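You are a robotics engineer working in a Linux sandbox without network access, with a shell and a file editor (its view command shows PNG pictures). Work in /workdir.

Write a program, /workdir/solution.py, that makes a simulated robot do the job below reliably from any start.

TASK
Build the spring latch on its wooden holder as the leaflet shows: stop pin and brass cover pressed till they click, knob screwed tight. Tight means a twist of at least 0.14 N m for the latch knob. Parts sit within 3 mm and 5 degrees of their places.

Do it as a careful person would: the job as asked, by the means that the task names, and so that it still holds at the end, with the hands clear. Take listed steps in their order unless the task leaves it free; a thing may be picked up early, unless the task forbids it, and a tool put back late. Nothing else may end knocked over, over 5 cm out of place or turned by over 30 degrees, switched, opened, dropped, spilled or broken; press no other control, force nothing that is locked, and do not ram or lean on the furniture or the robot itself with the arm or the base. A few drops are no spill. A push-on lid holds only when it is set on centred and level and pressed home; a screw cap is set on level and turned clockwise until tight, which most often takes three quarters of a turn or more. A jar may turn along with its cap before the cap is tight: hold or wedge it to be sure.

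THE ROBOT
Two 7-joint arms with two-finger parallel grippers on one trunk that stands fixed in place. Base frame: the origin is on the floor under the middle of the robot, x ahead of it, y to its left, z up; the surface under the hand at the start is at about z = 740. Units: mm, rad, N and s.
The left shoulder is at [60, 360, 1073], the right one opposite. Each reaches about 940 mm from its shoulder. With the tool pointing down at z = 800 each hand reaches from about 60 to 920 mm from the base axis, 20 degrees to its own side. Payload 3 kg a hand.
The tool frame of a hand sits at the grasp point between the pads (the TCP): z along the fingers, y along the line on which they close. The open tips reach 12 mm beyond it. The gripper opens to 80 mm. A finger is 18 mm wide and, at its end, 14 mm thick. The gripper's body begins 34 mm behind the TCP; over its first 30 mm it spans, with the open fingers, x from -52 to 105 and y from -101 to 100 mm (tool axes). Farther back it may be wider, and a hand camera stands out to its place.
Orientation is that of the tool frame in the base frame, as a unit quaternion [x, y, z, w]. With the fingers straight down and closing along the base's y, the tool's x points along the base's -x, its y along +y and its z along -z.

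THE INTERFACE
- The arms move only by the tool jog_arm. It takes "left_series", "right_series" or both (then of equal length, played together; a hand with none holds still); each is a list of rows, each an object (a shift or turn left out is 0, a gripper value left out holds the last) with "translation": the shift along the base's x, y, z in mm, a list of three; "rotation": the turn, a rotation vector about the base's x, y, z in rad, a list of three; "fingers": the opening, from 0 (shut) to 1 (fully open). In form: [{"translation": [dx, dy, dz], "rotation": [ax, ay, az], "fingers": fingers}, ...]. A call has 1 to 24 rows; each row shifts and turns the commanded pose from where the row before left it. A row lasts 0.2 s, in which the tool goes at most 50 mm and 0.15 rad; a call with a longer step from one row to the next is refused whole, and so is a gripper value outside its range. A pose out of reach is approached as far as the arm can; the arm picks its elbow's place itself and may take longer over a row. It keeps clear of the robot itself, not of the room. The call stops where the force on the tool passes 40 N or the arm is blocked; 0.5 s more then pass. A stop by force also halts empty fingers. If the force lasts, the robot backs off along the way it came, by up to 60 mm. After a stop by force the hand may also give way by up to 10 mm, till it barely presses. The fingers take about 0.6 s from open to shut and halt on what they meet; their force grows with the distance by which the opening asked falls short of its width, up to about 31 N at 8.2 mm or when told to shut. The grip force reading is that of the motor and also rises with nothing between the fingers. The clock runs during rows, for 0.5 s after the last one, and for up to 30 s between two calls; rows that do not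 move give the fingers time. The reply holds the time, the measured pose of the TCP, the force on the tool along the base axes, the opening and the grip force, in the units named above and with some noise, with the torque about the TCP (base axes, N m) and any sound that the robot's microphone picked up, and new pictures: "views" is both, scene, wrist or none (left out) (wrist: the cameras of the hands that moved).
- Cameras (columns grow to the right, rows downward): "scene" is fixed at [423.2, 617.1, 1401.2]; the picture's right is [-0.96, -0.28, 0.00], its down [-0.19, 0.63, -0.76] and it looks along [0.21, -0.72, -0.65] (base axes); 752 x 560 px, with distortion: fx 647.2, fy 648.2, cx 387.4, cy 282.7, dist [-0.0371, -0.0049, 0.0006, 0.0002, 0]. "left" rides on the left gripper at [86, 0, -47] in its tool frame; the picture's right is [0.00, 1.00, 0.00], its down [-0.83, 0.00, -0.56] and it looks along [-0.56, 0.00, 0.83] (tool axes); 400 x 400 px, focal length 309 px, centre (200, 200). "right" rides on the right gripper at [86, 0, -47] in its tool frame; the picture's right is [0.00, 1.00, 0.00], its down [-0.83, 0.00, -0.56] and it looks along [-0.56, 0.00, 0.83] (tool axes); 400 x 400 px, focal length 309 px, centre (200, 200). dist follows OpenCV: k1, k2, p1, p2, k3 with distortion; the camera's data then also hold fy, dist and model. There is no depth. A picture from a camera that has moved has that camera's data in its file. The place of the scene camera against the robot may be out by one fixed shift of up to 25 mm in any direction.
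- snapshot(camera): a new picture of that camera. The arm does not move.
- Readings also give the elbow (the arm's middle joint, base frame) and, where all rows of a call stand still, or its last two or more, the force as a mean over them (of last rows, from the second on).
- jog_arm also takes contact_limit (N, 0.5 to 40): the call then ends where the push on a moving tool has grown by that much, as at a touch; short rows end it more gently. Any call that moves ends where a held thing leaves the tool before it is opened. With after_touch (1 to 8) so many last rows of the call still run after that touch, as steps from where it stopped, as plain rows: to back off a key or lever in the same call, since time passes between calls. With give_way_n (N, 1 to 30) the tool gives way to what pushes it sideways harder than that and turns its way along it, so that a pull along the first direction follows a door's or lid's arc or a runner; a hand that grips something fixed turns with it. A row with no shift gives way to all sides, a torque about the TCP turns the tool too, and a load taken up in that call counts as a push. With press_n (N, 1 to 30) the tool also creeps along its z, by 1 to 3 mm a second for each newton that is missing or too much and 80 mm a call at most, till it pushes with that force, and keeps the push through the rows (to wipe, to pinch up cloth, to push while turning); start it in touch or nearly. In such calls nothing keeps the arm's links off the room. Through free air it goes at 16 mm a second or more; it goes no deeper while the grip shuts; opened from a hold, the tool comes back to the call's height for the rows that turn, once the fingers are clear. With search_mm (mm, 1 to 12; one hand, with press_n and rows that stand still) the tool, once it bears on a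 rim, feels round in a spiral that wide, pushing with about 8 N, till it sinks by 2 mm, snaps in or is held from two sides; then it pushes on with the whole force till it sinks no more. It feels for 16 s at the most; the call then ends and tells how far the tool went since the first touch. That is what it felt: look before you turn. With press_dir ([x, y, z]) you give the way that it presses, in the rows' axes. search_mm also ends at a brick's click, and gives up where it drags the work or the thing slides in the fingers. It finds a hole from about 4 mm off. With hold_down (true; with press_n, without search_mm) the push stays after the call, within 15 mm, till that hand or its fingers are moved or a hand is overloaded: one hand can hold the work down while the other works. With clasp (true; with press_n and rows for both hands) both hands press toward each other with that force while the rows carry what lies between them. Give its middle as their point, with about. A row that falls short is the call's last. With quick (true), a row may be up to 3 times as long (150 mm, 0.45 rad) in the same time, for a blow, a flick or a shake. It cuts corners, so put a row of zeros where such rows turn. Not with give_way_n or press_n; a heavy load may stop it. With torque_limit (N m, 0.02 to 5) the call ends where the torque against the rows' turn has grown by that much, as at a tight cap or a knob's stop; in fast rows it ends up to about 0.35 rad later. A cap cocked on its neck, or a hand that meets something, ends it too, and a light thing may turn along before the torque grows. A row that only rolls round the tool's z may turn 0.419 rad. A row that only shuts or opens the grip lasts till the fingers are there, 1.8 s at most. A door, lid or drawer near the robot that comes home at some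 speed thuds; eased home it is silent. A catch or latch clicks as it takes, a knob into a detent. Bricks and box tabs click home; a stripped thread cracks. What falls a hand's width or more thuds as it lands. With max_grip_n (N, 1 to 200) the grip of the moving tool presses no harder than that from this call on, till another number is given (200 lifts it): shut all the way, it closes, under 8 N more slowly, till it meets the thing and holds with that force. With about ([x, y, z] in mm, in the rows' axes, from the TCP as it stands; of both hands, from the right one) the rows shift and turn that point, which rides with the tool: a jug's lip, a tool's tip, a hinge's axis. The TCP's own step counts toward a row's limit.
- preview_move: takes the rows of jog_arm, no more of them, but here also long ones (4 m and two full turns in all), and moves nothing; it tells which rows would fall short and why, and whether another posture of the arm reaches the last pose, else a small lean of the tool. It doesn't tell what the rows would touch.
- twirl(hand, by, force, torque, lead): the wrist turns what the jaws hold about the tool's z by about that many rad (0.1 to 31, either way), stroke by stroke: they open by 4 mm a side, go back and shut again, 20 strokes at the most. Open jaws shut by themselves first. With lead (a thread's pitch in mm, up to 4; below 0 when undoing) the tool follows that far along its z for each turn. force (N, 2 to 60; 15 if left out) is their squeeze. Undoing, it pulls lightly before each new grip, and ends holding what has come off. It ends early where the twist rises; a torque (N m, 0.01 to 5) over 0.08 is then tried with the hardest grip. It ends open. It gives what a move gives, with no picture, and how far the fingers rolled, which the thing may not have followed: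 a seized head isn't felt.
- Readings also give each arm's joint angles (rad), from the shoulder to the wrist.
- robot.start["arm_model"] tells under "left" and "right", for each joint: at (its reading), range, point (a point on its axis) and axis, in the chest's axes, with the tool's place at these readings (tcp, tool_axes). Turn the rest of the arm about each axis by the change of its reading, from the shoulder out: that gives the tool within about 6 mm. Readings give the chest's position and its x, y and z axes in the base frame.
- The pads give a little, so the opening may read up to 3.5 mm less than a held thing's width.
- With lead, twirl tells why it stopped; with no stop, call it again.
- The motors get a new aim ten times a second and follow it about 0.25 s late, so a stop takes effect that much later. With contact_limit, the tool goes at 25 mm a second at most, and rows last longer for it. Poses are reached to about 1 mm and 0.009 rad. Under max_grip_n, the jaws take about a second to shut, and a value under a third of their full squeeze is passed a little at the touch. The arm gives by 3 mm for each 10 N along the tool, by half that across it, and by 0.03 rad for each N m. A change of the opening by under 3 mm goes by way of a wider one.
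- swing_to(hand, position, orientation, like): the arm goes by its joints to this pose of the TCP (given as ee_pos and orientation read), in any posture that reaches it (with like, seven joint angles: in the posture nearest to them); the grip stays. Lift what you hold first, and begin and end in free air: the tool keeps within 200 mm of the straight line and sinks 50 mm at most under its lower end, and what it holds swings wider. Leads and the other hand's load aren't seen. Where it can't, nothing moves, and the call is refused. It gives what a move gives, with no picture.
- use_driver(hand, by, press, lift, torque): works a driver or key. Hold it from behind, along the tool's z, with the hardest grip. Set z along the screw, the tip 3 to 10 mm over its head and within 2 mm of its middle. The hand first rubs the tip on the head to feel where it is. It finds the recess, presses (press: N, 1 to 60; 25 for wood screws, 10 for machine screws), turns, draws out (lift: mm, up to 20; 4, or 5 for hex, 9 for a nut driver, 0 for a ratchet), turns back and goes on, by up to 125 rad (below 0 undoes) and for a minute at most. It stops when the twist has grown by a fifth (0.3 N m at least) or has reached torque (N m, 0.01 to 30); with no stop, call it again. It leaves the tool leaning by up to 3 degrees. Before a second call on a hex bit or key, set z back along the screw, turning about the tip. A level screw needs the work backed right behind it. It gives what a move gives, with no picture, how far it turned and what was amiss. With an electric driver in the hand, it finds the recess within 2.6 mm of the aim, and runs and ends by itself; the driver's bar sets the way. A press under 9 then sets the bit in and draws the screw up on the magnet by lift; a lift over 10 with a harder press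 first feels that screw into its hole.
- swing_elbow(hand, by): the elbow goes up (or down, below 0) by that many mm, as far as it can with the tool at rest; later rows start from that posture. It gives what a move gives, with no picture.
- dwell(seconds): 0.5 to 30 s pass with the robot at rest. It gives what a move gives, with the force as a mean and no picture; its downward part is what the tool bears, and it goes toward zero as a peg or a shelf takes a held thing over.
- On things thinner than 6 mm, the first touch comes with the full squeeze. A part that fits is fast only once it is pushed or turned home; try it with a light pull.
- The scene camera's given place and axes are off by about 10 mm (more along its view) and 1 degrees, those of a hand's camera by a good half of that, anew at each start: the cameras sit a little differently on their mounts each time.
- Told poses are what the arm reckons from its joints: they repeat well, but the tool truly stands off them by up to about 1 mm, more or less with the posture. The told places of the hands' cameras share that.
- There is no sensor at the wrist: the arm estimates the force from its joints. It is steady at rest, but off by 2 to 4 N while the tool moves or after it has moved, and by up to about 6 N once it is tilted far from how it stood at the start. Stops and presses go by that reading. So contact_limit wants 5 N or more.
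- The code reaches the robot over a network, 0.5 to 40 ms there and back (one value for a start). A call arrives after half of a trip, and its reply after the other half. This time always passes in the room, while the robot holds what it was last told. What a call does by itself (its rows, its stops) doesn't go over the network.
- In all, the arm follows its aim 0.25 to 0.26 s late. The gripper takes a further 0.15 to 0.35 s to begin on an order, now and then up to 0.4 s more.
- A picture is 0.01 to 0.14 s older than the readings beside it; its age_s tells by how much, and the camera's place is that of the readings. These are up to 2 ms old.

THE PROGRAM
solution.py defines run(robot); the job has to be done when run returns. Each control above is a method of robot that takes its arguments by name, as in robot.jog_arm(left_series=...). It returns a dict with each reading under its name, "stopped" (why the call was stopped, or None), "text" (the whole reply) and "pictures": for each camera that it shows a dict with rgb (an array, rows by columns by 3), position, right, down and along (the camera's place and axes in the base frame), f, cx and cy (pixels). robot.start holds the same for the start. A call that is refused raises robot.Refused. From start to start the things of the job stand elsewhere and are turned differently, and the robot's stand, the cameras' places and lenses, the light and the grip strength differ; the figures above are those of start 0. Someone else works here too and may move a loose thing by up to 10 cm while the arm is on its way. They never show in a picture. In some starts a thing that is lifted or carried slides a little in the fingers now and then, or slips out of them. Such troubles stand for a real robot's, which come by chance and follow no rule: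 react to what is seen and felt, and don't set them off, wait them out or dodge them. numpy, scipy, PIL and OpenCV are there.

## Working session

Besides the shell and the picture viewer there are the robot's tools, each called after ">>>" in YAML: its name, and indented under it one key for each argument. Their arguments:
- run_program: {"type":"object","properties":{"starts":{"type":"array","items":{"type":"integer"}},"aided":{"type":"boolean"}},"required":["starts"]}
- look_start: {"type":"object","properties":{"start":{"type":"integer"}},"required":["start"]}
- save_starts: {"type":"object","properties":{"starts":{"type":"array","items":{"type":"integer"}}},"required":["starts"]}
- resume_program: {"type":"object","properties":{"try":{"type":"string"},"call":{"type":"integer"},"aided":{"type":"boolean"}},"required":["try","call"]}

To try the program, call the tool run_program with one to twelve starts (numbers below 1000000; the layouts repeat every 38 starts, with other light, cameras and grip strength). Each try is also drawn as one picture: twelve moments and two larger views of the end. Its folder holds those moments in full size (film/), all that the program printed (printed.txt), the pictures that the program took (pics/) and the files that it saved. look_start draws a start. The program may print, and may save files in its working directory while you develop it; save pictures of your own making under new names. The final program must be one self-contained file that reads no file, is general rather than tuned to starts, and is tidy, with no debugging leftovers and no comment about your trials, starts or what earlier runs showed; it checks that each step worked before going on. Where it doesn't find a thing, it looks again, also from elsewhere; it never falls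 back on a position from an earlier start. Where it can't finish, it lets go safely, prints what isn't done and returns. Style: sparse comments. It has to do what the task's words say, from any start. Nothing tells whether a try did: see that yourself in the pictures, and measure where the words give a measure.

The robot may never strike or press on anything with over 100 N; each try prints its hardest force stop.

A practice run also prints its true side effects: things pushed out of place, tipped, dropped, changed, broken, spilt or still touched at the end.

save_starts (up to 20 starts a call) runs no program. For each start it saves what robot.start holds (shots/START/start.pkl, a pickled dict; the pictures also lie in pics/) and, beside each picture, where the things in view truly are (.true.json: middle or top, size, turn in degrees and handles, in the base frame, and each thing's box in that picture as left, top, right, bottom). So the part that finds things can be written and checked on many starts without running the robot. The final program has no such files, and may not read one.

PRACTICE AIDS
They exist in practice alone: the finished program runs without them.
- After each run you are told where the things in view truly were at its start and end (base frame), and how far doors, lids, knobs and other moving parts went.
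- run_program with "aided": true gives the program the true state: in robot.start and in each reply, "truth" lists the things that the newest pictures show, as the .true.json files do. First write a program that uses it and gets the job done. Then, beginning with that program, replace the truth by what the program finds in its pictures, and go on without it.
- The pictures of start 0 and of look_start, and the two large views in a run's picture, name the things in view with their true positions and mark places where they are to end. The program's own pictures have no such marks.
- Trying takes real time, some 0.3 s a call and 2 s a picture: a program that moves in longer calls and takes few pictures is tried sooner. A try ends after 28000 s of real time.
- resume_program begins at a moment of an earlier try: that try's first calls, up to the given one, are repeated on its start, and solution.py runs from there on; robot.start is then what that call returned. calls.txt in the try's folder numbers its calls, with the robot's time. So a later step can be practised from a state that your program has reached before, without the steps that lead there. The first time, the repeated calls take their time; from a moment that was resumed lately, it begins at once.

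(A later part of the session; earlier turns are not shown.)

```bash
cd /workdir && cat src/g_job.py; cat dev/hook.py dev/watch.py; cat dev/ed.py dev/st.py dev/sum.py
```

```text
# ---------------------------------------------------------------- handling

class Hands(Bench):
    """Taking things and setting them down."""

    def holds(self, thing, pose, **limits):
        return Holds(self.table, self.arms, thing, pose, **limits)

    def choose(self, here, goal):
        for plan in here.plans(goal)[:8]:
            self.make_way(plan.arm)
            there = self.table.route(plan.arm, plan.arm.pose, plan.take)
            on = self.table.route(plan.arm, plan.take, goal.way[-1] @ plan.leave, here.thing, inv(plan.grip))
            if there and on and plan.arm.reaches(there + on + [plan.leave]):
                return plan
        return None

    def choose_among(self, here, goals):
        return next(filter(None, (self.choose(here, goal) for goal in goals)), None)

    def reach(self, thing, plan):
        """Brings the open fingers round the thing; False if it turns out to lie otherwise than planned."""
        arm, views, others = plan.arm, [], self.others(thing)
        thing.pose = planned = plan.take @ inv(plan.grip @ plan.skew)
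        self.go(arm, self.table.raised(move(z=65) @ plan.take))
        arm.open(plan.opening)
        for height in (25, 0):
            views.append(arm.look())
            thing.pose = fit(thing.shape, thing.pose, views, (5, 5, 0.1, 0.03, 0.03, 8), (8, 5, 3, 2), others)
            if rate(thing.kind, thing.pose, views[-1], others)[0] < 0.45:
                thing.sure = False
                return False
            turned = best_variant(thing.kind, [(view, thing.pose) for view in views], others)
            if turned or norm(thing.pose[:3, 3] - planned[:3, 3]) > 6:
                thing.pose = variants(thing.kind, thing.pose)[turned]
                return False
            take = thing.pose @ plan.grip @ plan.skew
            take[2, 3] = plan.take[2, 3]
            if height:
                self.doubt(views)
                arm.follow([move(z=max(height, arm.pose[2, 3] - take[2, 3] - 25)) @ take, move(z=height) @ take], 20)
        arm.settle(move(z=25) @ take, 0.6)
        thing.known = False
        if arm.feel(take):
            if arm.pose[2, 3] > take[2, 3] + 3:
                thing.sure = False
                raise Setback(f"the fingers met something over the {thing.kind.name}")
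            arm.rise(1.5)
        return True

    def take(self, thing, plan):
        """Grips and lifts the thing; False if it turns out to lie otherwise than planned."""
        if not self.reach(thing, plan):
            return False
        arm = plan.arm
        arm.shut()
        if abs(arm.width - plan.width) > 3:
            arm.open(plan.opening)
            thing.sure = False
            raise Setback(f"the {thing.kind.name} wasn't gripped well")
        arm.load, arm.grip_width, arm.taken_at, arm.in_hand = thing, arm.width, thing.pose, inv(arm.pose) @ thing.pose
        arm.in_hand[1, 3] = inv(plan.grip)[1, 3]
        arm.as_seen = self.fit_load(arm, arm.look(), arm.in_hand)
        arm.rise(10, 4)
        arm.follow([self.table.raised(arm.pose, thing, arm.in_hand)])
        return True

    def tug(self, thing):
        """Pinches a thing that the fingers get at only askew, and draws it along the table to where they can take it."""
        def free(offset):
            tool = offset @ plan.take
            return (np.isfinite(plan.arm.strain(tool)) and self.table.room(plan.arm, tool, plan.opening, thing) > 0
                    and all(gap(thing.shape, offset @ thing.pose, *o) > min(3, gap(thing.shape, thing.pose, *o) - 0.5)
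                            for o in self.table.obstacles(thing)))

        here = self.holds(thing, thing.pose, skew=True)
        plan = self.choose(here, here)
        pulls = [apply(turn(z=a), (d, 0, 0)) for a in range(0, 360, 20) for d in (25, 45, 70) if plan]
        for pull in sorted(pulls, key=lambda pull: norm((thing.centre + pull)[:2] - MIDDLE)):
            if all(free(move(*pull * k / 5)) for k in range(1, 6)) and self.holds(thing, move(*pull) @ thing.pose).possible:
                if self.reach(thing, plan):
                    arm, before = plan.arm, plan.arm.pose
                    arm.shut(12)
                    arm.feel(move(*pull) @ arm.pose, 4, 12)
                    thing.pose, thing.sure = arm.pose @ inv(before) @ thing.pose, False
                    arm.open(plan.opening)
                    arm.rise(30, 10)
                return True
        return False

    @staticmethod
    def fit_load(arm, view, in_hand):
        return inv(view.tool) @ fit(arm.load.shape, view.tool @ in_hand, [view], (1, 0.5, 1, 0.5, 3, 1), (6, 4, 3, 2), axes=view.tool)

    def see_load(self, arm, view):
        """Follows the load's sliding in the fingers, by how its picture has changed since it was gripped."""
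        thing = arm.load
        slides = np.vstack([shifted(turn(y=a), x=(6, 1.5), z=(7.5, 1.5)) for a in range(-16, 17, 4)]) @ arm.as_seen
        score, _ = view.match(thing.shape, view.tool @ slides, 3, thing.kind.material)
        options = [arm.as_seen] + [self.fit_load(arm, view, start) for start in (arm.as_seen, slides[score.argmax()])]
        best = options[np.argmax([support(thing.shape, view.tool @ option, view)[0] - handicap
                                  for option, handicap in zip(options, (0, 0.04, 0.1))])]
        arm.in_hand, arm.as_seen = best @ inv(arm.as_seen) @ arm.in_hand, best
        thing.pose = view.tool @ arm.in_hand

    def see_work(self, view, base):
        """Refits the holder with all that is on it, then the thing that the next part goes onto."""
        def refit(thing, start, spread):
            others = self.others(thing)
            pose = fit(thing.shape, start, [view], spread, (6, 4, 3, 2), others)
            share, length = support(thing.shape, pose, view, others)
            return pose if share > 0.5 and length > 40 else thing.pose

        if base.placed:
            change = refit(self.holder, self.holder.pose, (1.5, 1.5, 0.5, 0.01, 0.01, 0.5)) @ inv(self.holder.pose)
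            for thing in self.table.things:
                if thing.placed:
                    thing.pose = change @ thing.pose
        if base is not self.holder:
            free = base.kind is BAR and not any(arm.anchored for arm in self.arms)
            start = slid(base.shape, base.pose, view, self.others(base), 8) if free else base.pose
            base.pose = refit(base, start, (1, 1, 0.02, 0.01, 0.01, 0.5))

    def hover(self, arm, base, place, heights):
        """Brings the load over its place on the base by sight; returns the tool's pose for that place."""
        self.go(arm, move(z=heights[0]) @ base.pose @ place @ inv(arm.in_hand))
        for height in heights[1:] + heights[-1:]:
            view = arm.look()
            self.see_load(arm, view)
            self.see_work(view, base)
            leave = base.pose @ place @ inv(arm.in_hand)
            arm.follow([move(z=height) @ leave], 12)
        arm.settle(move(z=heights[-1]) @ leave)
        return leave

    def lower(self, arm, leave, rim=2.2):
        """Lowers the load into its place, feeling round if it stays on a rim; tells how far above the place it ends."""
        arm.feel(move(z=-1.5) @ leave, 2)
        if arm.pose[2, 3] > leave[2, 3] + rim:
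            arm.press(9, search_mm=2)
        return arm.pose[2, 3] - leave[2, 3]

    def release(self, arm):
        thing = arm.load
        thing.pose = arm.pose @ arm.in_hand
        arm.open(arm.grip_width + 6)
        arm.rise(30, 10)

    def put_down(self, arm, pose):
        """Sets the load down at a pose on the table or the board."""
        thing = arm.load
        self.go(arm, move(z=20) @ pose @ inv(arm.in_hand))
        self.see_load(arm, arm.look())
        leave = pose @ inv(arm.in_hand)
        arm.feel(move(z=max(-1.5, TABLE - lowest(hand(arm.width), leave))) @ leave, 2.5, 6)
        self.release(arm)
        thing.pose, thing.sure = pose, thing.kind not in TUMBLERS

    def plan_relay(self, here, rests, goals):
        """A way to a free spot on the table: if possible, one from which the thing gets to one of the goals."""
        thing, options = here.thing, []
        for pose in self.table.spots(thing, rests, [(WORK_ROOM, self.holder.pose)]) if here.possible else ():
            there = self.holds(thing, pose)
            if here.plans(there, 0):
                if not goals or any(there.plans(goal, 0) for goal in goals):
                    options.insert(0, there)
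                    break
                if norm(pose[:3, 3] - thing.pose[:3, 3]) > 40 or thing.pose[2, 2] < -0.5 and thing.kind in TUMBLERS:
                    options.append(there)
        return self.choose_among(here, options[:4])

    def shift(self, thing, *goals):
        """Moves the thing to be out of the way or to be gripped anew. A leaning hand can stand it up on the board only."""
        kind, board, here = thing.kind, self.kit[0], self.holds(thing, thing.pose)
        tumbled, rests, stands = kind in TUMBLERS and thing.pose[2, 2] < 0.99, kind.rests[:1], []
        if (tumbled or kind is KNOB) and board.sure:
            stands = [self.holds(thing, pose) for pose in board.pose @ STANDS[kind] if abs(pose - thing.pose)[:3, 2:].max() > 4
                      and all(gap(thing.shape, pose, t.shape, t.pose) > 3 for t in self.table.loose(thing))]
        if tumbled:
            goals, rests = goals + tuple(stands), kind.rests[:-1] + [kind.resting(turn(y=tilt)) for tilt in (105, 118)]
        plan = self.choose_among(here, stands) or self.plan_relay(here, rests, goals)
        if plan and self.take(thing, plan):
            arm, pose = plan.arm, plan.leave @ inv(plan.grip)
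            if kind is KNOB and lowest(thing.shape, pose) > TABLE + 5:
                place = inv(board.pose) @ pose
                if self.lower(arm, self.hover(arm, board, place, (30, 10)), 3) > 3:
                    raise Setback("the knob didn't go into its board")
                self.release(arm)
                thing.pose, thing.known = board.pose @ place, True
            else:
                self.put_down(arm, pose)
        return bool(plan)

    def bring(self, thing, base, place, **limits):
        """Takes the thing so that it can go to its place on the base; returns the arm and the place as it suits the grip."""
        for _ in range(12):
            if not thing.sure:
                self.search(thing)
            elif thing.kind in TUMBLERS and thing.pose[2, 2] < 0.99 and not thing.known:
                self.inspect(thing)
                continue
            pose = base.pose @ place
            goal = self.holds(thing, pose, **limits)
            plan = self.choose(self.holds(thing, thing.pose), goal)
            if plan:
                fitting = inv(base.pose) @ plan.leave @ inv(plan.grip)
                if self.take(thing, plan):
                    return plan.arm, fitting
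            elif not thing.known:
                self.inspect(thing)
            elif not goal.possible:
                if not self.clear(thing, pose, **limits):
                    break
            elif not (self.shift(thing, goal) or self.clear(thing, thing.pose) or self.tug(thing)
                      or self.clear(thing, thing.pose, skew=True)):
                break
        thing.known = False
        raise Setback(f"the {thing.kind.name} couldn't be taken")

    def clear(self, thing, pose, **limits):
        """Sees to a loose thing that keeps the hands from holding the thing at this pose; False if there is none."""
        def distance(other):
            return min(gap(thing.shape, offset @ pose, other.shape, other.pose, 150) for offset in (np.eye(4), *limits.get("way", ())))

        near = sorted((t for t in self.table.loose(thing) if distance(t) < 150), key=distance)[:4]
        for group in itertools.chain([()], *(itertools.combinations(near, n) for n in (1, 2, 4))):
            if Holds(self.table.without(group), self.arms, thing, pose, **limits).possible:
                for other in group:
                    if not other.sure:
                        self.search(other)
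                    elif not other.known:
                        self.inspect(other)
                    elif not (self.shift(other) or self.tug(other)):
                        continue
                    return True
                if not group:
                    break
        return False


# ---------------------------------------------------------------- the job

class Job(Hands):
    def verify(self, arm, thing, base, place):
        """Looks whether the thing sits in its place, from a second side if in doubt."""
        thing.pose, thing.placed = base.pose @ place, True
        views = [arm.look()]
        while True:
            self.see_work(views[-1], base)
            thing.pose, others = base.pose @ place, self.others(thing)
            seen = fit(thing.shape, thing.pose, views, (1, 1, 1, 2, 2, 2), (6, 4, 3, 2), others)
            shown, off = support(thing.shape, seen, views[-1], others)[0] > 0.4, inv(thing.pose) @ seen
            if shown and norm(off[:3, 3]) < 3 and norm(rotvec(off)) < 5:
                return
            if len(views) > 2:
                thing.pose, thing.sure, thing.placed = seen, shown, False
                raise Setback(f"the {thing.kind.name} doesn't sit in its place")
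            views.append(self.look_at(thing.centre, 110, unlike=views))

    def insert(self, thing, base, place, clear):
        arm, place = self.bring(thing, base, place)
        for _ in range(3):
            if self.lower(arm, self.hover(arm, base, place, (clear + 25, clear + 3))) < 2.5:
                self.release(arm)
                return self.verify(arm, thing, base, place)
        raise Setback(f"the {thing.kind.name} didn't go in")

    def lay_spring(self, spring, plate):
        """Its coils hide where it ends, so it is felt onto the stop and against the left posts before it goes down."""
        arm, place = self.bring(spring, plate, move(-9.5, 0, 15.7))
        along = plate.pose[:3, 0]
        over_stop = self.hover(arm, plate, move(7.5) @ place, (45, 20))
        arm.feel(move(z=-3) @ over_stop, 1.5, 6)
        on_stop = arm.pose[2, 3]
        arm.rise(3)
        if not arm.feel(move(*-16 * along) @ arm.pose, 1.5, 6):
            raise Setback("the spring didn't meet the posts")
        posts = move(z=on_stop - over_stop[2, 3]) @ move(*along * ((arm.pose - over_stop)[:3, 3] @ along)) @ over_stop
        for back in (1.2, 0.4, 2):
            arm.settle(move(*back * along) @ move(z=3) @ posts)
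            arm.feel(move(*back * along) @ move(z=-5) @ posts, 1.5, 6)
            if arm.pose[2, 3] < on_stop - 1.3:
                self.release(arm)
                return self.verify(arm, spring, plate, place)
            arm.rise(4)
        raise Setback("the spring didn't go in")

    def slide_bar(self, bar, plate):
        """The far end can't be seen and may droop, so it is tried higher up if it meets the guide."""
< truncated lines 292-356 >
... self.go(left, move(z=40) @ bar.pose @ place @ inv(left.in_hand))
        self.see_work(left.look(), bar)
        self.steady(right, bar, plate)
        self.snap(left, bar, place, 6.5)
        right.open(24)
        right.rise(30, 10)

    def set_cover(self, cover, plate):
        arm, place = self.bring(cover, plate, move(z=3))
        self.snap(arm, plate, place, 26)

    def start_thread(self, arm, plate, place):
        """Sets the knob on and turns it without letting go; it has caught if it sinks, or holds against a light pull."""
        leave = self.hover(arm, plate, place, (13, 12.5))
        free = arm.force[2]
        arm.feel(move(z=3) @ leave, 1.5, 6)
        if arm.pose[2, 3] > leave[2, 3] + 8.5:
            return False
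        arm.press(6)
        touch = arm.pose
        arm.roll(-150, press_n=6, press_dir=[0, 0, -1])
        if arm.pose[2, 3] < touch[2, 3] - 0.25:
            return True
        for _ in range(7):
            arm.jog([{"translation": [0, 0, 1.5]}] + [STILL] * 3)
            if arm.force[2] < free - 3:
                arm.feel(move(z=touch[2, 3] - arm.pose[2, 3]) @ arm.pose, 1.5, 12)
                return True
        return False

    @staticmethod
    def tighten(arm, frame):
        """Grips the knob along the slot, which centres the bar, and turns it; it is tight if the twist stops that twice."""
        tool = min((frame @ turn(z=a) @ DOWN for a in (90, -90)), key=lambda T: arm.strain(T) + arm.strain(T @ turn(z=70)))
        arm.follow(arm.sweep(arm.pose, tool))
        arm.settle(tool)
        arm.shut()
        tight = all("torque" in str(arm.jog([{"rotation": [0, 0, -0.04]}] * n, torque_limit=0.3)["stopped"]) for n in (22, 8))
        arm.open(42)
        return tight

    def screw(self, knob, bar, plate):
        way = [about((bar.pose @ KNOB_PLACE)[:3, 3], turn(z=-a)) for a in range(30, 151, 30)]
        arm, place = self.bring(knob, bar, KNOB_PLACE, way=way, lean=0)
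        for _ in range(4):
            self.hover(arm, bar, place, (35,))
            through_slot = inv(plate.pose) @ bar.pose @ place
            through_slot[1, 3] /= 3
            if self.start_thread(arm, plate, through_slot):
                break
        else:
            raise Setback("the knob didn't catch its thread")
        arm.load, knob.pose, knob.placed = None, bar.pose @ place, True
        seat = move(*(plate.pose @ BAR_PLACE @ KNOB_PLACE)[:2, 3], (knob.pose @ inv(arm.in_hand))[2, 3])
        rolled = 0
        for _ in range(10):
            try:
                over = move(z=max(0, 5.5 - rolled / 6.3)) @ seat
                arm.open(42)
                arm.settle(over @ turn(z=yaw_of(arm.pose @ DOWN)) @ DOWN)
                reply = arm.note(self.robot.twirl(hand=arm.side, by=11, force=15, torque=0.08, lead=1))
                rolled += reply["fingers rolled"]
                over[2, 3] = arm.pose[2, 3]
                if (rolled > 30 or reply["stopped"]) and self.tighten(arm, over @ turn(z=yaw_of(plate.pose))):
                    return arm.rise(30, 10)
            except Setback:
                continue
        raise Stuck("the knob doesn't get tight")

    def steps(self):
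        _, plate, cover, bar, knob, first, second, pin, spring = self.kit
        return {
            "finding the parts": self.get_bearings,
            "plate": lambda: self.insert(plate, self.holder, move(z=18.2), 9),
            "left guide": lambda: self.insert(first, plate, move(-42, 0, 16), 16),
            "right guide": lambda: self.insert(second, plate, move(42, 0, 16), 16),
            "spring": lambda: self.lay_spring(spring, plate),
            "bar": lambda: self.slide_bar(bar, plate),
            "stop pin": lambda: self.set_pin(pin, bar, plate),
            "cover": lambda: self.set_cover(cover, plate),
            "knob": lambda: self.screw(knob, bar, plate),
        }

    def attempt(self, step):
        for _ in range(7):
            try:
                return step()
            except (Setback, self.robot.Refused) as trouble:
                reason = str(trouble)
                self.recover()
        raise Stuck(reason)

    def recover(self):
        """Frees both hands and lifts them clear; a load goes back to where it was taken from."""
        for arm in sorted(self.arms, key=lambda a: bool(a.load)):
            for _ in range(3):
                with suppress(Setback, self.robot.Refused):
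                    if arm.anchored:
                        arm.open(24)
                    arm.follow([self.table.raised(arm.pose, arm.load, arm.in_hand)], 10)
                    if arm.load:
                        self.put_down(arm, arm.taken_at)
                    break


def run(robot):
    job = Job(robot)
    to_do = job.steps()
    try:
        for name, step in list(to_do.items()):
            job.attempt(step)
            del to_do[name]
    except Stuck as reason:
        job.recover()
        print(f"Stopped: {reason}. Not done: {', '.join(to_do)}.")
    for arm in job.arms:
        with suppress(Setback, robot.Refused):
            job.park(arm)


# ===== development hook =====
import pickle, base64, time, traceback, sys
np.set_printoptions(suppress=True, precision=1, linewidth=220, legacy='1.25')
LOG = []; JOB = [None]; CALLS = [0]; OUT = []
_print = print
def say(*a):
    OUT.append(' '.join(str(x) for x in a))
def print(*a):
    say('PRINT', *a); _print(*a)
def d6(a, b):
    T = inv(a) @ b
    return np.r_[T[:3, 3], rotvec(T)]
def state():
    return [(t.kind.name, None if t.pose is None else t.pose.copy(), t.sure, t.placed) for t in JOB[0].table.things]
def flush():
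    for e in LOG:
        if 'things' not in e:
            e['things'] = state(); e['mount'] = e.pop('camera').mount.copy()
class Spy:
    def __init__(s, r): s.r = r; s.start = r.start; s.Refused = r.Refused
    def __getattr__(s, name):
        f = getattr(s.r, name)
        def call(**k):
            flush()
            try:
                o = f(**k)
            except s.r.Refused as e:
                say('   REFUSED', name, e); raise
            finally:
                CALLS[0] += 1
            if name != 'preview_move':
                side = k.get('hand') or ('left' if 'left_series' in k else 'right')
                opt = {a[:6]: b for a, b in k.items() if not a.endswith('series') and a not in ('views', 'press_dir', 'hand')}
                extra = {a: b for a, b in o.items() if not a.startswith(('left', 'right', 'chest', 'stopped')) and a not in ('stops so far', 'text', 'pictures', 'clock', 'stopped', 'truth', 'arm_model')}
                if opt or extra or o['stopped']:
                    J = JOB[0]; H = J.holder.pose if J.holder.sure else np.eye(4)
                    say(f'      #{CALLS[0]} {name[:5]} {side[0]}', opt, apply(inv(H), o[side + '_ee_pos']), 'F', H[:3, :3].T @ o[side + '_force'], 'w', o[side + '_width'], extra or '', (o['stopped'] or '').split('):')[-1][:30])
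            elif 'fall short' in o['text']: say('      preview:', o['text'][:200].replace('\n', ' '))
            if o.get('truth'): s.truth = o['truth']
            return o
        return call
_view = Arm.view
def view(self, picture):
    v = _view(self, picture)
    fr = sys._getframe(1); fr = fr.f_back if fr.f_code.co_name in ('look', '<listcomp>') else fr
    v.n = len(LOG)
    LOG.append(dict(tag=fr.f_code.co_name, call=CALLS[0], side=self.side, camera=self.camera, grey=self.camera.grey, tool=v.tool, width=v.width,
                    pic=dict(rgb=picture['rgb'], f=picture['f'], cx=picture['cx'], cy=picture['cy']),
                    load=self.load and JOB[0].table.things.index(self.load), truth=self.readings.get('truth')))
    return v
Arm.view = view
def watch(cls, name, after, before=lambda *a, **k: None):
    if not hasattr(cls, name): return
    f = getattr(cls, name)
    def g(*a, **k):
        b = before(*a, **k); r = f(*a, **k); after(b, r, *a, **k); return r
    setattr(cls, name, g)
_init = Setback.__init__
def _sb(self, *a): say('  SETBACK', f'#{CALLS[0]}', *a); _init(self, *a)
Setback.__init__ = _sb
exec(WATCH)
_attempt = Job.attempt; STEP = [-1]; STATES = {}
def attempt(self, step):
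    STEP[0] += 1; n = STEP[0]
    if RESUME and n < RESUME['n']: return
    def logged():
        say(f'== step {n} at call {CALLS[0]} clock {self.readings["clock"]}')
        st = dict(n=n, call=CALLS[0], things=state(), cams=[(a.camera.mount.copy(), a.camera.grey) for a in self.arms], tape=self.tape, leaflet=self.leaflet,
                     start={k: self.robot.start[k] for k in ('arm_model', 'chest position')}, bounds=self.table.bounds)
        STATES[next(k for k in range(n, 999, 10) if k not in STATES)] = st
        if n > LAST: raise SystemExit
        step()
    t = time.process_time(); _attempt(self, logged); say(f'   cpu {time.process_time() - t:.0f}')
Job.attempt = attempt
_jinit = Job.__init__
def jinit(self, robot):
    _jinit(self, robot); JOB[0] = self
    if RESUME:
        R = RESUME; CALLS[0] = R['call']
        for t, (_, p, s, pl) in zip(self.table.things, R['things']): t.pose, t.sure, t.placed = p, s, pl
        for a, (m, g) in zip(self.arms, R['cams']): a.camera.mount, a.camera.grey = m, g
        self.tape, self.leaflet = R['tape'], R['leaflet']
        self.table.walls = [(LEAFLET.shape, self.leaflet), (NEIGHBOUR, move(y=self.tape, z=TABLE))]
        self.table.bounds = R.get('bounds', (np.array([450., -250]), np.array([800., 300])))
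Job.__init__ = jinit
_run = run
def run(robot):
    spy = Spy(robot)
    if RESUME: spy.start = {**RESUME['start'], **robot.start}
    try:
        _run(spy)
    except SystemExit:
        pass
    except BaseException:
        say(traceback.format_exc()[-700:]); _print(traceback.format_exc()[-100:])
    flush(); say(f'== end call {CALLS[0]} clock {JOB[0].readings["clock"]} cpu {time.process_time():.0f}')
    pickle.dump(dict(log=LOG, states=STATES), open('log.pkl', 'wb')); open('log.txt', 'w').write('\n'.join(OUT) + '\n')
def _pl(b, r, J, here, goal):
    t = here.thing
    say('  plan', t.kind.name, t.centre, 'tilt', round(np.degrees(np.arccos(np.clip(t.pose[2, 2], -1, 1)))), r and (round(r.cost, 1), r.arm.side, 'lean', lean_of(r.take)[:2], lean_of(r.leave)[:2], 'yaw', round(yaw_of(r.take @ DOWN)), round(yaw_of(r.leave @ DOWN)), 'open', r.opening, 'skew', rotvec(r.skew), 'at', r.grip[:3, 3], 'to', r.leave[:3, 3]))
watch(Job, 'choose', _pl)
watch(Job, 'see_load', lambda b, r, J, a, v, *x, **k: (abs(a.in_hand - b).max() > 1e-6 or rate(a.load.kind, a.load.pose, v)[0] < .4) and say(f'    v{v.n} load moved', d6(np.eye(4), a.in_hand @ inv(b)), 'rate %.2f' % rate(a.load.kind, a.load.pose, v)[0]), lambda J, a, v, *x, **k: a.in_hand.copy())
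watch(Job, 'see_work', lambda b, r, J, v, base: (norm(d6(b[0], J.holder.pose)[:3]) > .7 or norm(d6(b[1], base.pose)[:3]) > .7) and say(f'    v{v.n} holder moved', d6(b[0], J.holder.pose)[[0, 1, 2, 5]], 'base', d6(b[1], base.pose)[[0, 1, 2, 5]], 'sup %.2f %.2f' % tuple(support(t.shape, t.pose, v, J.others(t))[0] for t in (J.holder, base))), lambda J, v, base: (J.holder.pose.copy(), base.pose.copy()))
watch(Job, 'hover', lambda b, r, J, a, base, place, h: say('    hover leave', apply(inv(J.holder.pose), r[:3, 3])))
watch(Job, 'lower', lambda b, r, J, a, leave, *x, **k: say('    lowered', round(r, 1), 'off', J.holder.pose[:3, :3].T @ (a.pose[:3, 3] - leave[:3, 3])))
watch(Job, 'take', lambda b, r, J, t, p: say('    take', t.kind.name, r, 'moved', d6(b, t.pose if not r else p.arm.taken_at)[[0, 1, 2, 5]], 'rates', RATES[:]), lambda J, t, p: (RATES.clear(), p.take @ inv(p.grip @ p.skew))[1])
_support = support
def support(shape, pose, v, others=()):
    r = _support(shape, pose, v, others); fr = sys._getframe(1)
    if fr.f_code.co_name == 'verify':
        t = fr.f_locals['thing']; say(f'  VERIFY v{v.n}', t.kind.name, d6(t.pose, pose), 'sup %.2f %d' % r)
    return r
watch(Job, 'inspect', lambda b, r, J, t: say('  inspect', t.kind.name, t.sure, t.centre, 'tilt', round(np.degrees(np.arccos(np.clip(t.pose[2, 2], -1, 1)))), f'v{len(LOG) - 1}'))
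watch(Job, 'tug', lambda b, r, J, t: say('  NOTE tug', t.kind.name, r, t.centre - b), lambda J, t: t.centre)
watch(Job, 'shift', lambda b, r, J, t, *a, **k: say('  shift', t.kind.name, r, t.centre))
watch(Job, 'doubt', lambda b, r, J, v: [say('  doubt', t.kind.name, f'v{len(LOG) - 1}') for t, s in zip(J.kit, b) if s and not t.sure], lambda J, v: [t.sure for t in J.kit])
watch(Bench, 'tune', lambda b, r, J, a, v: say('  tune', a.side, d6(MOUNT, a.camera.mount).round(2), J.holder.pose[:3, 3], round(yaw_of(J.holder.pose), 2)))
watch(Bench, 'take_stock', lambda b, r, J, *a, **k: say('  stock', *[f'{t.kind.name}:{t.centre.round().astype(int) if t.sure else None}' for t, s in zip(J.kit, b) if not s]), lambda J, *a, **k: [t.sure for t in J.kit])
RATES = []; _rate = rate
def rate(*a):
    r = _rate(*a)
    if sys._getframe(1).f_code.co_name == 'reach': RATES.append(round(r[0], 2))
    return r
B,C,D,E,F,G=['/workdir/src/'+x for x in 'b_parts.py c_vision.py d_arm.py e_plan.py f_job.py g_job.py'.split()]
W='/workdir/dev/watch.py'; HK='/workdir/dev/hook.py'
def sub(f,a,b,n=1):
    s=open(f).read(); assert s.count(a)>=1,(f,a); open(f,'w').write(s.replace(a,b) if n==0 else s.replace(a,b,n))
def between(f,a,b,new):
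    s=open(f).read(); i=s.index(a); j=s.index(b,i+1) if b else len(s); open(f,'w').write(s[:i]+new+s[j:])
exec(open('/workdir/dev/g1.py').read())
class Rb: start={'chest position':[0,0,1073],'arm_model':{'left':{'point':[[60,360,0]]},'right':{'point':[[60,-360,0]]}}}
def job(run,n):
    R=getlog(run)['states'][n]; J=Job(Rb)
    for t,(_,p,s,pl) in zip(J.table.things,R['things']): t.pose,t.sure,t.placed=p,s,pl
    J.tape,J.leaflet=R['tape'],R['leaflet']; J.table.walls=[(LEAFLET.shape,J.leaflet),(NEIGHBOUR,move(y=J.tape,z=TABLE))]; J.table.bounds=R['bounds']
    return J
# usage: sum.py RUN [start] : anomalies only
import sys,glob,re
for d in sorted(glob.glob(f'/workdir/runs/{sys.argv[1]}_start'+(sys.argv[2] if len(sys.argv)>2 else '*')),key=lambda d:int(d.split('start')[1])):
    try: L=open(d+'/log.txt').read().split('\n')
    except OSError: print(d,'no log'); continue
    out=[];step=''
    for l in L:
        m=re.match(r'== step (\d+) at call (\d+)',l)
        if m: step=f's{m[1]}@{m[2]}'; continue
        t=None
        if 'VERIFY' in l:
            v=[float(x) for x in re.search(r'\[(.*)\]',l)[1].split()]; s=float(l.split('sup')[1].split()[0])
            if max(map(abs,v[:3]))>1.6 or max(map(abs,v[3:]))>3.5 or s<0.6: t=l
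        elif 'load moved' in l:
            v=[float(x) for x in re.search(r'\[(.*)\]',l)[1].split()]
            if max(map(abs,v[:3]))>1.2 or max(map(abs,v[3:]))>3.5: t=l
        elif re.search(r'SETBACK|REFUSED|PRINT|Error|Stuck|shift|doubt|take .* False|== end|NOTE|\'heard\': \'(?!snap\')|passed|blocked',l): t=l
        elif 'search' in l: t='search '+l.split()[0]
        if t: out.append(step+' '+re.sub(r'\s+',' ',t.strip())[:150]); step=''
    print('##',d.split('/')[-1],' | '.join(out))
```

```bash
cd /workdir && sed -n 285,360p src/g_job.py; cat dev/g1.py dev/show.py dev/lg.sh dev/build.py; python dev/sum.py 037; cat dev/lay.txt | head -8
```

```text
                self.release(arm)
                return self.verify(arm, spring, plate, place)
            arm.rise(4)
        raise Setback("the spring didn't go in")

    def slide_bar(self, bar, plate):
        """The far end can't be seen and may droop, so it is tried higher up if it meets the guide."""
        way = [move(*plate.pose[:3, 0] * d) for d in (40, 80, 130)]
        arm, place = self.bring(bar, plate, BAR_PLACE, way=way)
        for y, z in ((0, 1), (0, 6), (0, 11), (0, -4), (4, 3), (-4, 3)):
            self.hover(arm, plate, move(130, y, z) @ place, (30, 0))
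            tools = [plate.pose @ move(*offset) @ place @ inv(arm.in_hand)
                     for offset in ((130, y, z), (108, y, z), (100, 0, 0), (65, 0, 0), (30, 0, 0), (0, 0, 0))]
            met = next((k for k in range(1, len(tools)) if arm.feel(tools[k], 4, 15)), None)
            if not met:
                arm.settle(tools[-1], 0.7)
                self.release(arm)
                return self.verify(arm, bar, plate, place)
            if any(arm.feel(tool, 4, 25) for tool in tools[met - 1::-1]):
                self.release(arm)
                raise Stuck("the bar is jammed in the guides")
        raise Setback("the bar doesn't slide in")

    def snap(self, arm, base, place, clear):
        """Presses the load into its place till it clicks."""
        thing, arm.heard = arm.load, ""
        for _ in range(3):
            leave = self.hover(arm, base, place, (clear + 25, clear + 2))
            arm.feel(move(z=-1.5) @ leave, 2)
            arm.press_on(11)
            if not arm.clicked and arm.pose[2, 3] > leave[2, 3] + 4.6:
                arm.press(10, search_mm=2)
            for force in (17, 24):
                if arm.pose[2, 3] < leave[2, 3] + 4.6:
                    arm.press_on(force)
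            if not arm.clicked:
                arm.jog([STILL] * 3)
                arm.rise(3, 1)
            if arm.clicked:
                arm.load, thing.pose, thing.placed = None, base.pose @ place, True
                arm.press(8)
                arm.open(arm.grip_width + 6)
                return arm.rise(30, 10)
        raise Setback(f"the {thing.kind.name} didn't click")

    def steady(self, arm, bar, plate):
        """Grips the bar by its free end, from the side away from the other hand, and brings it to its place."""
        holds = self.holds(bar, bar.pose, only=arm, keep_out=[(LEFT_SIDE, self.holder.pose)])
        plans = holds.plans(holds, 0)
        if not plans:
            raise Setback("the bar's end is out of reach")
        grip, error = inv(bar.pose) @ plans[0].take, BAR_PLACE[0, 3] - (inv(plate.pose) @ bar.pose)[0, 3]
        self.travel(arm, bar.pose @ move(25, 0, 25) @ grip)
        arm.open(plans[0].opening)
        self.see_work(arm.look(), self.holder)
        arm.settle(move(z=15) @ bar.pose @ grip, 0.4)
        if arm.feel(bar.pose @ grip):
            raise Setback("the fingers met something over the bar")
        arm.shut()
        arm.anchored = True
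        if abs(error) > 1:
            before = arm.pose[:3, 3]
            arm.feel(move(*error * bar.pose[:3, 0]) @ arm.pose, 2, 10)
            bar.pose = move(*(arm.pose[:3, 3] - before) * (1, 1, 0)) @ bar.pose

    def set_pin(self, pin, bar, plate):
        """The pin's hole overhangs the guide, so the other hand keeps the bar from being levered out."""
        left, right = self.arms
        while self.clear(bar, bar.pose, only=right, keep_out=[(LEFT_SIDE, self.holder.pose)]):
            pass
        _, place = self.bring(pin, bar, PIN_PLACE, only=left, keep_out=[(RIGHT_SIDE, self.holder.pose)], lean=33, margin=1.2)
        self.go(left, move(z=40) @ bar.pose @ place @ inv(left.in_hand))
        self.see_work(left.look(), bar)
        self.steady(right, bar, plate)
        self.snap(left, bar, place, 6.5)
        right.open(24)
exec(open('/workdir/dev/show.py').read().split("if __name__")[0])
import re
def lay(s):
    L=open('/workdir/dev/lay.txt').read().split('\n'); i=next(k for k,l in enumerate(L) if l.startswith(f'{s%38} scene')); out=[]
    for l in L[i+1:]:
        if not l.startswith(' '): break
        m=re.match(r'\s*(.*?) (\[.*?\]) (\[.*?\]) (\S+) (\S+)',l)
        if m: out.append((m[1],np.array(eval(m[2])),float(m[4]),float(m[5])))
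    return out
# usage: show.py RUN "[indices]" cols scale [plain] [crop]
exec(open('/workdir/dev/lib.py').read())
import os
KINDS={k.name:k for k in (HOLDER,PLATE,GUIDE,SPRING,BAR,PIN,COVER,KNOB,BOARD)}
def getlog(run): return pickle.load(open(glob.glob(f'/workdir/runs/{run}*')[0]+'/log.pkl','rb'))
def vw(e):
    c=Camera(); c.mount=e['mount']; c.grey=e['grey']; return View(c,e['pic'],e['tool'],e['width'])
def overlay(v,things,sc,crop=None,plain=False):
    im=cv2.resize(gam(np.clip(v.rgb,0,255)[:,:,::-1],.7),None,fx=sc,fy=sc,interpolation=cv2.INTER_CUBIC)
    T=[(KINDS[n].shape,p) for n,p,s,pl in things if p is not None]
    for i,(sh,p) in enumerate([] if plain else T):
        P=v.edges(sh,p,2,v.blockers(T[:i]+T[i+1:]))[0]
        for u in v.pixels(P): cv2.circle(im,tuple(np.round(((u+.5)*sc-.5)*16).astype(int).tolist()),8,[(0,0,255),(0,255,0),(255,0,255),(255,128,0)][i%4],-1,cv2.LINE_AA,4)
    return im if crop is None else im[int(crop[0]*sc):int(crop[1]*sc),int(crop[2]*sc):int(crop[3]*sc)]
if __name__=='__main__' and sys.argv[0].endswith('show.py'):
    if os.path.exists('/workdir/dev/v.png'): os.remove('/workdir/dev/v.png')
    L=getlog(sys.argv[1])['log']; sel=eval(sys.argv[2]); idx=[i for i,e in enumerate(L) if e['tag']==sel] if isinstance(sel,str) else list(sel)
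    crop=next((eval(a) for a in sys.argv[5:] if a[0]=='('),None)
    mont([overlay(vw(L[i]),L[i]['things'],float(sys.argv[4]),crop,'plain' in sys.argv) for i in idx],int(sys.argv[3]),'/workdir/dev/v.png',1,[f"{i} {L[i]['tag']} {L[i]['side'][0]}" for i in idx])
#!/bin/bash
# lg.sh RUNDIR STEP [n] [jog]
F='holder moved|load moved \[[-0. ]*\]'; [ -z "$4" ] && F="$F|#[0-9]+ (jog|twirl)"
awk "/== step $2/,0" /workdir/runs/$1/log.txt | grep -vE "$F" | sed -E "s/  */ /g; s/array|np.float64|jog_a|[()',]//g; s/\[ /[/g; s/skew \[0. 0. 0.\]//; s/the force on the tool changed/STOP/; s/-0\. /0. /g" | cut -c1-175 | head -${3:-30}
# usage: build.py final | [last=N] [resume=RUN:step]
import sys,glob,pickle,base64
src=''.join(open(f).read() for f in sorted(glob.glob('/workdir/src/*.py')))
a=dict(x.split('=') for x in sys.argv[1:] if '=' in x)
if 'final' not in sys.argv:
    R='None'
    if 'resume' in a:
        run,n=a['resume'].split(':'); d=glob.glob(f'/workdir/runs/{run}*')[0]
        st=pickle.load(open(d+'/log.pkl','rb'))['states'][int(n)]
        R=f"__import__('pickle').loads(__import__('base64').b64decode({base64.b64encode(pickle.dumps(st))!r}))"
        print('try',d.split('/')[-1],'call',st['call'])
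    src+=f"\nRESUME={R}\nLAST={a.get('last',99)}\nWATCH={open('/workdir/dev/watch.py').read()!r}\n"
    if 'extra' in a: src+=open(a['extra']).read()
    src+=open('/workdir/dev/hook.py').read()
compile(src,'solution.py','exec')
open('/workdir/solution.py','w').write(src)
## 037_start4 s3@69 v29 load moved [-0.1 0. 2.1 0.1 -0.3 -0.3] rate 0.55 |  search #93 | s4@96 shift spring False [857. -2.4 751. ] |  NOTE tug spring True [-18.3 -16.1 0. ] |  shift spring True [599.6 124.9 751. ] |  v46 load moved [-0.1 -0.2 1.3 0. 3.9 -0.1] rate 0.76 |  SETBACK #197 the spring didn't go in | s5@237 SETBACK #264 the cover slipped out of the fingers | s5@266 SETBACK #289 the cover slipped out of the fingers | s5@291 SETBACK #307 the bar slipped out of the fingers | s5@309 SETBACK #331 the bar slipped out of the fingers | s5@333 v84 load moved [ 4.9 0.1 -0.8 -0. -13. 0.1] rate 0.81 |  v85 load moved [-5.3 0. 7.9 -0. -0.7 0. ] rate 0.67 |  v91 load moved [ 0.5 0. 1.3 -0. -0.5 0. ] rate 0.70 |  SETBACK #428 the bar doesn't slide in |  v95 load moved [-0.9 0.1 2.1 -0. 10.2 0.1] rate 0.66 | s5@436 SETBACK #451 the bar slipped out of the fingers | s5@453 SETBACK #476 the bar slipped out of the fingers |  PRINT Stopped: the bar slipped out of the fingers. Not done: bar, stop pin, cover, knob. |  == end call 481 clock 717.4 cpu 63
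## 037_start5 s1@19 SETBACK #35 the plate slipped out of the fingers | s2@66 search #88 | s6@173 SETBACK #198 the stop pin slipped out of the fingers | s6@200 shift stop pin False [ 618.6 -205.8 746.9] |  NOTE tug stop pin False [0. 0. 0.] |  SETBACK #207 the stop pin couldn't be taken | s6@209 shift stop pin False [ 618.8 -205.7 746.9] |  NOTE tug stop pin False [0. 0. 0.] |  SETBACK #213 the stop pin couldn't be taken | s6@215 shift stop pin False [ 618.9 -205.7 746.9] |  NOTE tug stop pin False [0. 0. 0.] |  SETBACK #219 the stop pin couldn't be taken | s6@221 shift stop pin False [ 618.6 -205.9 746.9] |  NOTE tug stop pin False [0. 0. 0.] |  SETBACK #225 the stop pin couldn't be taken | s6@227 shift stop pin False [ 618.7 -205.7 746.9] |  NOTE tug stop pin False [0. 0. 0.] |  SETBACK #231 the stop pin couldn't be taken | s6@233 shift stop pin False [ 619. -206. 746.9] |  NOTE tug stop pin False [0. 0. 0.] |  SETBACK #237 the stop pin couldn't be taken |  PRINT Stopped: the stop pin couldn't be taken. Not done: stop pin, cover, knob. |  == end call 242 clock 404.3 cpu 69
## 037_start9 s1@20 shift plate True [802.4 65.7 749.4] | s2@79 search #103 | s3@106 search #125 | s6@188 shift stop pin True [622.4 -14.3 750. ] | s8@292 == end call 360 clock 691.9 cpu 51
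## 037_start10 s1@20 shift plate True [729.6 65.2 749.4] | s3@92 search #111 | s4@114 SETBACK #142 the right arm was stopped on its way | s4@144 take spring False moved [-0.1 0.3 0. 0.5] rates [0.53, 0.39] |  PRINT Stopped: the spring wasn't found. Not done: spring, bar, stop pin, cover, knob. |  == end call 178 clock 332.8 cpu 48
## 037_start18 s1@20 SETBACK #37 the plate slipped out of the fingers | s1@39 doubt spring v17 |  PRINT Stopped: the plate wasn't found. Not done: plate, left guide, right guide, spring, bar, stop pin, cover, knob. |  == end call 63 clock 181.7 cpu 56
## 037_start25 s1@19 shift plate True [624. 63.6 749.4] | s3@91 search #116 | s4@119 SETBACK #152 the right arm was stopped on its way | s4@154 VERIFY v48 spring [ 0. -0.3 0.5 0.5 0. -0.9] sup 0.57 352 | s6@221 #244 jog_a r {} [-113.4 -140.6 11.6] F [ 0. 0.1 -0.6] w 24.2 the force on the tool passed |  shift stop pin True [564. -6.4 750. ] | s8@329 take knob False moved [ 0.1 0.2 0.3 -0.1] rates [0.59, 0.39] |  shift knob True [ 546.7 -126.8 751.1] |  take knob False moved [ 0.1 -0.1 0.2 0.5] rates [0.56, 0.44] |  shift knob True [ 546.6 -126.5 751. ] |  v91 load moved [-0.5 -0.1 3.6 0. -4.5 -0. ] rate 0.92 |  shift knob True [ 570.3 -340.8 772.1] |  #401 jog_a r {} [ 220.9 -136.1 98. ] F [-1.1 1.2 -2. ] w 33.1 {'heard': 'thud'} |  SETBACK #401 the knob slipped out of the fingers | s8@403 PRINT Stopped: the knob wasn't found. Not done: knob. |  == end call 431 clock 658.2 cpu 67
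0 scene [ 423.2  617.1 1401.2] L [597.7, 182.5, 1068.9] R [524.7, -242.9, 1074.3] [-0.1, 0.1, 1073.0]
     latch plate [791.0, 122.0, 749.0] [110.0, 70.0, 19.0] 50.0 0 [740.0, 759.0]
     nylon guide [746.0, 233.0, 753.0] [12.0, 26.0, 26.0] -151.0 0 [740.0, 766.0]
     nylon guide [718.0, -124.0, 753.0] [12.0, 26.0, 26.0] 13.0 0 [740.0, 766.0]
     coil spring [835.0, -35.0, 751.0] [46.0, 22.0, 22.0] 177.0 0 [740.0, 762.0]
     latch bar [605.0, -57.0, 746.0] [160.0, 12.0, 12.0] 77.0 0 [740.0, 752.0]
     brass cover [718.0, -231.0, 754.0] [100.0, 38.0, 28.0] -152.0 0 [740.0, 768.0]
     latch knob [518.0, -52.0, 760.0] [28.0, 28.0, 40.0] 59.0 0 [740.0, 780.0]
```

```bash
cd /workdir && dev/lg.sh 037_start4 5 70 | cut -c1-190; sed -n '260,266p;286,290p;303,308p;327,332p;447,452p;472,477p' runs/037_start4/calls.txt | cut -c1-200
```

```text
== step 5 at call 237 clock 380.3
 plan bar [809.4 225.2 746. ] tilt 0 None
 stock bar:[810 225 746]
 inspect bar True [810.2 225.2 745.9] tilt 0 v56
 plan bar [810.2 225.2 745.9] tilt 0 None
 stock cover:[722 -96 754]
 inspect cover True [722.2 -96.5 753.9] tilt 0 v58
 plan bar [810.2 225.2 745.9] tilt 0 None
 plan cover [722.2 -96.5 753.9] tilt 0 1.7 right lean [0. 0.] [0. 0.] yaw 60 180 open 49.5  at [0. 0. 20.] to [599.6 134.9 760. ]
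 take cover True moved [-1.8 -0.5 0.1 0. ] rates [0.64 0.6]
 SETBACK #264 the cover slipped out of the fingers
== step 5 at call 266 clock 425.5
 plan bar [810.2 225.2 745.9] tilt 0 None
 stock cover:[728 -105 754]
 stock cover:[728 -105 754]
 inspect cover True [728.1 -104.7 754. ] tilt 0 v64
 plan bar [810.2 225.2 745.9] tilt 0 None
 plan cover [728.1 -104.7 754. ] tilt 0 1.8 right lean [0. 0.] [0. 0.] yaw 73 180 open 49.5  at [0. 0. 20.] to [599.6 134.9 760. ]
 take cover True moved [-0.4 -0.7 0.1 -0.6] rates [0.82 0.7]
 SETBACK #289 the cover slipped out of the fingers
== step 5 at call 291 clock 460.1
 plan bar [810.2 225.2 745.9] tilt 0 9.8 left lean [-1.6 -32. ] [-31.9 -0.1] yaw 177 90 open 23.8  at [59. 0. 10.] to [754.9 16.  785. ]
 SETBACK #307 the bar slipped out of the fingers
== step 5 at call 309 clock 485.6
 stock cover:None bar:[810 227 746]
 stock cover:None bar:[810 227 746]
 inspect bar True [809.7 226.8 746. ] tilt 0 v73
 plan bar [809.7 226.8 746. ] tilt 0 9.8 left lean [-0.4 -32. ] [-31.9 -0.1] yaw 179 90 open 23.8  at [59. 0. 10.] to [754.9 16.  785. ]
 SETBACK #331 the bar slipped out of the fingers
== step 5 at call 333 clock 520.0
 stock cover:None bar:[812 227 746]
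 stock cover:None bar:[810 227 746]
 inspect bar True [810. 227. 746.] tilt 0 v79
 plan bar [810. 227. 746.] tilt 0 9.8 left lean [-1.3 -32. ] [-31.9 -0.1] yaw 178 90 open 23.8  at [59. 0. 10.] to [754.9 16.  785. ]
 take bar True moved [-0.6 -0.8 0. 0.1] rates [0.9 0.96]
 v83 load moved [-0.8 0. -0.5 0. -0.1 0. ] rate 0.67
 v84 load moved [4.9 0.1 -0.8 0. -13. 0.1] rate 0.81
 hover leave [192.3 -0.8 41.5]
 v85 load moved [-5.3 0. 7.9 0. -0.7 0. ] rate 0.67
 hover leave [190.4 -0.8 55.7]
 hover leave [190.4 -0.8 60.7]
 v89 load moved [0.6 0. 0.8 0. 0. 0. ] rate 0.71
 hover leave [189.4 -0.8 45.8]
 v91 load moved [0.5 0. 1.3 0. -0.5 0. ] rate 0.70
 hover leave [188. 3.3 53.4]
 v93 load moved [0. -0.1 0. 0. 0. -0.1] rate 0.71
 hover leave [188. -4.9 53.3]
 SETBACK #428 the bar doesnt slide in
 v95 load moved [-0.9 0.1 2.1 0. 10.2 0.1] rate 0.66
== step 5 at call 436 clock 655.9
 plan bar [809.4 226.2 745.9] tilt 0 9.8 left lean [-1.3 -32. ] [-31.9 -0.1] yaw 178 90 open 23.8  at [59. 0. 10.] to [754.9 16.  785. ]
 SETBACK #451 the bar slipped out of the fingers
== step 5 at call 453 clock 671.9
 stock cover:None bar:[814 228 746]
 stock cover:None bar:[815 228 746]
 inspect bar True [815.2 228. 746. ] tilt 0 v101
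 plan bar [815.2 228. 746. ] tilt 0 9.8 left lean [-1.4 -32. ] [-31.9 -0.1] yaw 178 90 open 23.8  at [59. 0. 10.] to [754.9 16.  785. ]
 take bar True moved [0.2 -0.7 0. 0. ] rates [0.88 0.89]
 SETBACK #476 the bar slipped out of the fingers
PRINT Stopped: the bar slipped out of the fingers. Not done: bar stop pin cover knob.
== end call 481 clock 717.4 cpu 63
260 420.1 s jog_arm
261 421.0 s jog_arm
262 422.3 s jog_arm
263 423.0 s jog_arm
264 424.1 s jog_arm
265 424.8 s jog_arm
266 425.5 s jog_arm
286 454.5 s jog_arm
287 456.9 s jog_arm
288 457.6 s jog_arm
289 458.7 s jog_arm
290 459.4 s jog_arm
303 479.9 s jog_arm
304 481.0 s jog_arm
305 482.1 s jog_arm
306 483.0 s jog_arm
307 484.1 s jog_arm
308 484.9 s jog_arm
327 514.6 s jog_arm
328 515.7 s jog_arm
329 516.6 s jog_arm
330 517.5 s jog_arm
331 518.6 s jog_arm
332 519.3 s jog_arm
447 666.4 s jog_arm
448 667.5 s jog_arm
449 668.4 s jog_arm
450 669.4 s jog_arm
451 670.5 s jog_arm
452 671.2 s jog_arm
472 701.6 s jog_arm
473 702.5 s jog_arm
474 707.8 s jog_arm
475 708.5 s jog_arm
476 709.6 s jog_arm
477 711.9 s jog_arm
```

```bash
cd /workdir && grep -h -B1 "slipped out" runs/0[23]*/log.txt | grep -v "^--" | sed -E 's/  */ /g' | cut -c1-150 | grep -v PRINT | head -60; grep -l "slipped out" runs/*/log.txt | tr '\n' ' '
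```

```text
 #112 jog_a l {'max_gr': 60} [-214.9 100. 12. ] F [-0.4 0.7 1.6] w 11.7 
 SETBACK #116 the bar slipped out of the fingers
 #382 jog_a l {'max_gr': 60} [-215.3 99.7 11.9] F [-0.9 -0.4 2.3] w 11.7 
 SETBACK #386 the bar slipped out of the fingers
 #118 jog_a l {} [-80.9 -57.1 82.6] F [0.9 0.6 1.2] w 0.0 the held thing left the tool;
 SETBACK #120 the spring slipped out of the fingers
 #304 jog_a r {} [86.6 99.6 99.5] F [-0.3 -0.3 0.8] w 0.0 the held thing left the tool;
 SETBACK #306 the cover slipped out of the fingers
 #120 jog_a r {} [-94.6 -3.8 76.1] F [ 0.5 0. -0.7] w 0.0 the held thing left the tool;
 SETBACK #121 the spring slipped out of the fingers
 #488 jog_a r {} [ -64.4 -138. 71.2] F [-0.5 1.3 0.5] w 0.0 the held thing left the tool;
 SETBACK #489 the stop pin slipped out of the fingers
 #514 jog_a r {} [ -64.7 -134.2 72.1] F [-0.1 0.7 0.5] w 0.0 the held thing left the tool;
 SETBACK #515 the stop pin slipped out of the fingers
 #615 jog_a r {} [ -64.8 -137.8 33. ] F [ 0.6 0.4 -1.4] w 0.0 the held thing left the tool;
 SETBACK #616 the stop pin slipped out of the fingers
 #965 jog_a r {} [ -65.3 -137.1 71. ] F [2.1 0.4 0.5] w 0.0 the held thing left the tool;
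 SETBACK #967 the stop pin slipped out of the fingers
 #1069 jog_a r {} [ -65. -136.9 31.9] F [0.7 1.4 0.3] w 0.0 the held thing left the tool;
 SETBACK #1070 the stop pin slipped out of the fingers
 #1365 jog_a r {'contac': 6} [ -65.6 -136.5 24.4] F [1.3 1.5 1.7] w 0.0 the force on the tool changed
 SETBACK #1367 the stop pin slipped out of the fingers
 #1440 jog_a r {} [ -64.9 -137. 71.5] F [1. 1.7 0.2] w 0.0 the held thing left the tool;
 SETBACK #1441 the stop pin slipped out of the fingers
 #234 jog_a l {} [-105.2 -116. 78.6] F [ 0.6 -1.6 0.3] w 0.0 the held thing left the tool;
 SETBACK #236 the stop pin slipped out of the fingers
 #34 jog_a l {} [-171. 67.4 70.3] F [ 1.1 1. -0.7] w 0.0 the held thing left the tool;
 SETBACK #35 the plate slipped out of the fingers
 #200 jog_a r {} [264.4 12.4 71. ] F [-0.2 1.2 0.6] w 0.0 the held thing left the tool;
 SETBACK #201 the stop pin slipped out of the fingers
 #352 jog_a l {} [-156.1 -85.1 32.9] F [-0.9 -0.3 -0.7] w 0.0 the held thing left the tool;
 SETBACK #354 the stop pin slipped out of the fingers
 #527 jog_a l {} [-156.7 -83. 72.2] F [-0.2 -1.1 -1.7] w 0.0 the held thing left the tool;
 SETBACK #528 the stop pin slipped out of the fingers
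 #873 jog_a l {} [-157.5 -85. 71.6] F [ 0.8 -0.3 -0.2] w 0.0 the held thing left the tool;
 SETBACK #874 the stop pin slipped out of the fingers
 #1193 jog_a l {} [-158.2 -85.4 71.5] F [ 0.8 -0.2 0.2] w 0.0 the held thing left the tool;
 SETBACK #1194 the stop pin slipped out of the fingers
 #1216 jog_a l {} [-151.9 -54.7 72.1] F [1. 0.3 0. ] w 0.0 the held thing left the tool;
 SETBACK #1217 the stop pin slipped out of the fingers
 #35 jog_a l {} [-51. 7.7 72.1] F [ 2.1 0.1 -0.4] w 0.0 the held thing left the tool;
 SETBACK #37 the plate slipped out of the fingers
 #401 jog_a r {} [ 220.9 -136.1 98. ] F [-1.1 1.2 -2. ] w 33.1 {'heard': 'thud'} 
 SETBACK #401 the knob slipped out of the fingers
 #262 jog_a r {} [154.5 -43.7 76.7] F [ 0.2 -0.3 0.5] w 0.0 the held thing left the tool;
 SETBACK #264 the cover slipped out of the fingers
 #287 jog_a r {} [ 73.7 -86.1 77.6] F [ 0.6 -0.8 0.8] w 0.0 the held thing left the tool;
 SETBACK #289 the cover slipped out of the fingers
 #306 jog_a l {} [-140.8 112.7 74.5] F [-0.9 0. -0.4] w 0.0 the held thing left the tool;
 SETBACK #307 the bar slipped out of the fingers
 #330 jog_a l {} [-144.1 112. 73.2] F [ 0.1 0.1 -0.3] w 0.0 the held thing left the tool;
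 SETBACK #331 the bar slipped out of the fingers
 #450 jog_a l {} [-143.7 113.3 73.7] F [ 0.4 -1.3 -0.6] w 0.0 the held thing left the tool;
 SETBACK #451 the bar slipped out of the fingers
 #474 jog_a l {} [32.3 58.4 82.5] F [ 0.5 -1. -0.6] w 0.0 the held thing left the tool;
 SETBACK #476 the bar slipped out of the fingers
 #33 jog_a l {} [-40.9 16.6 72.2] F [1.3 0. 0.6] w 0.0 the held thing left the tool;
 SETBACK #35 the plate slipped out of the fingers
 #196 jog_a r {} [ -7.5 -53. 70.8] F [-2. 2.6 0.7] w 0.0 the held thing left the tool;
 SETBACK #198 the stop pin slipped out of the fingers
runs/034_start6/log.txt runs/035_start2/log.txt runs/036_start18/log.txt runs/036_start25/log.txt runs/036_start5/log.txt runs/037_start18/log.txt runs/037_start25/log.txt runs/037_start4/log.txt runs/037_start5/log.txt 
```

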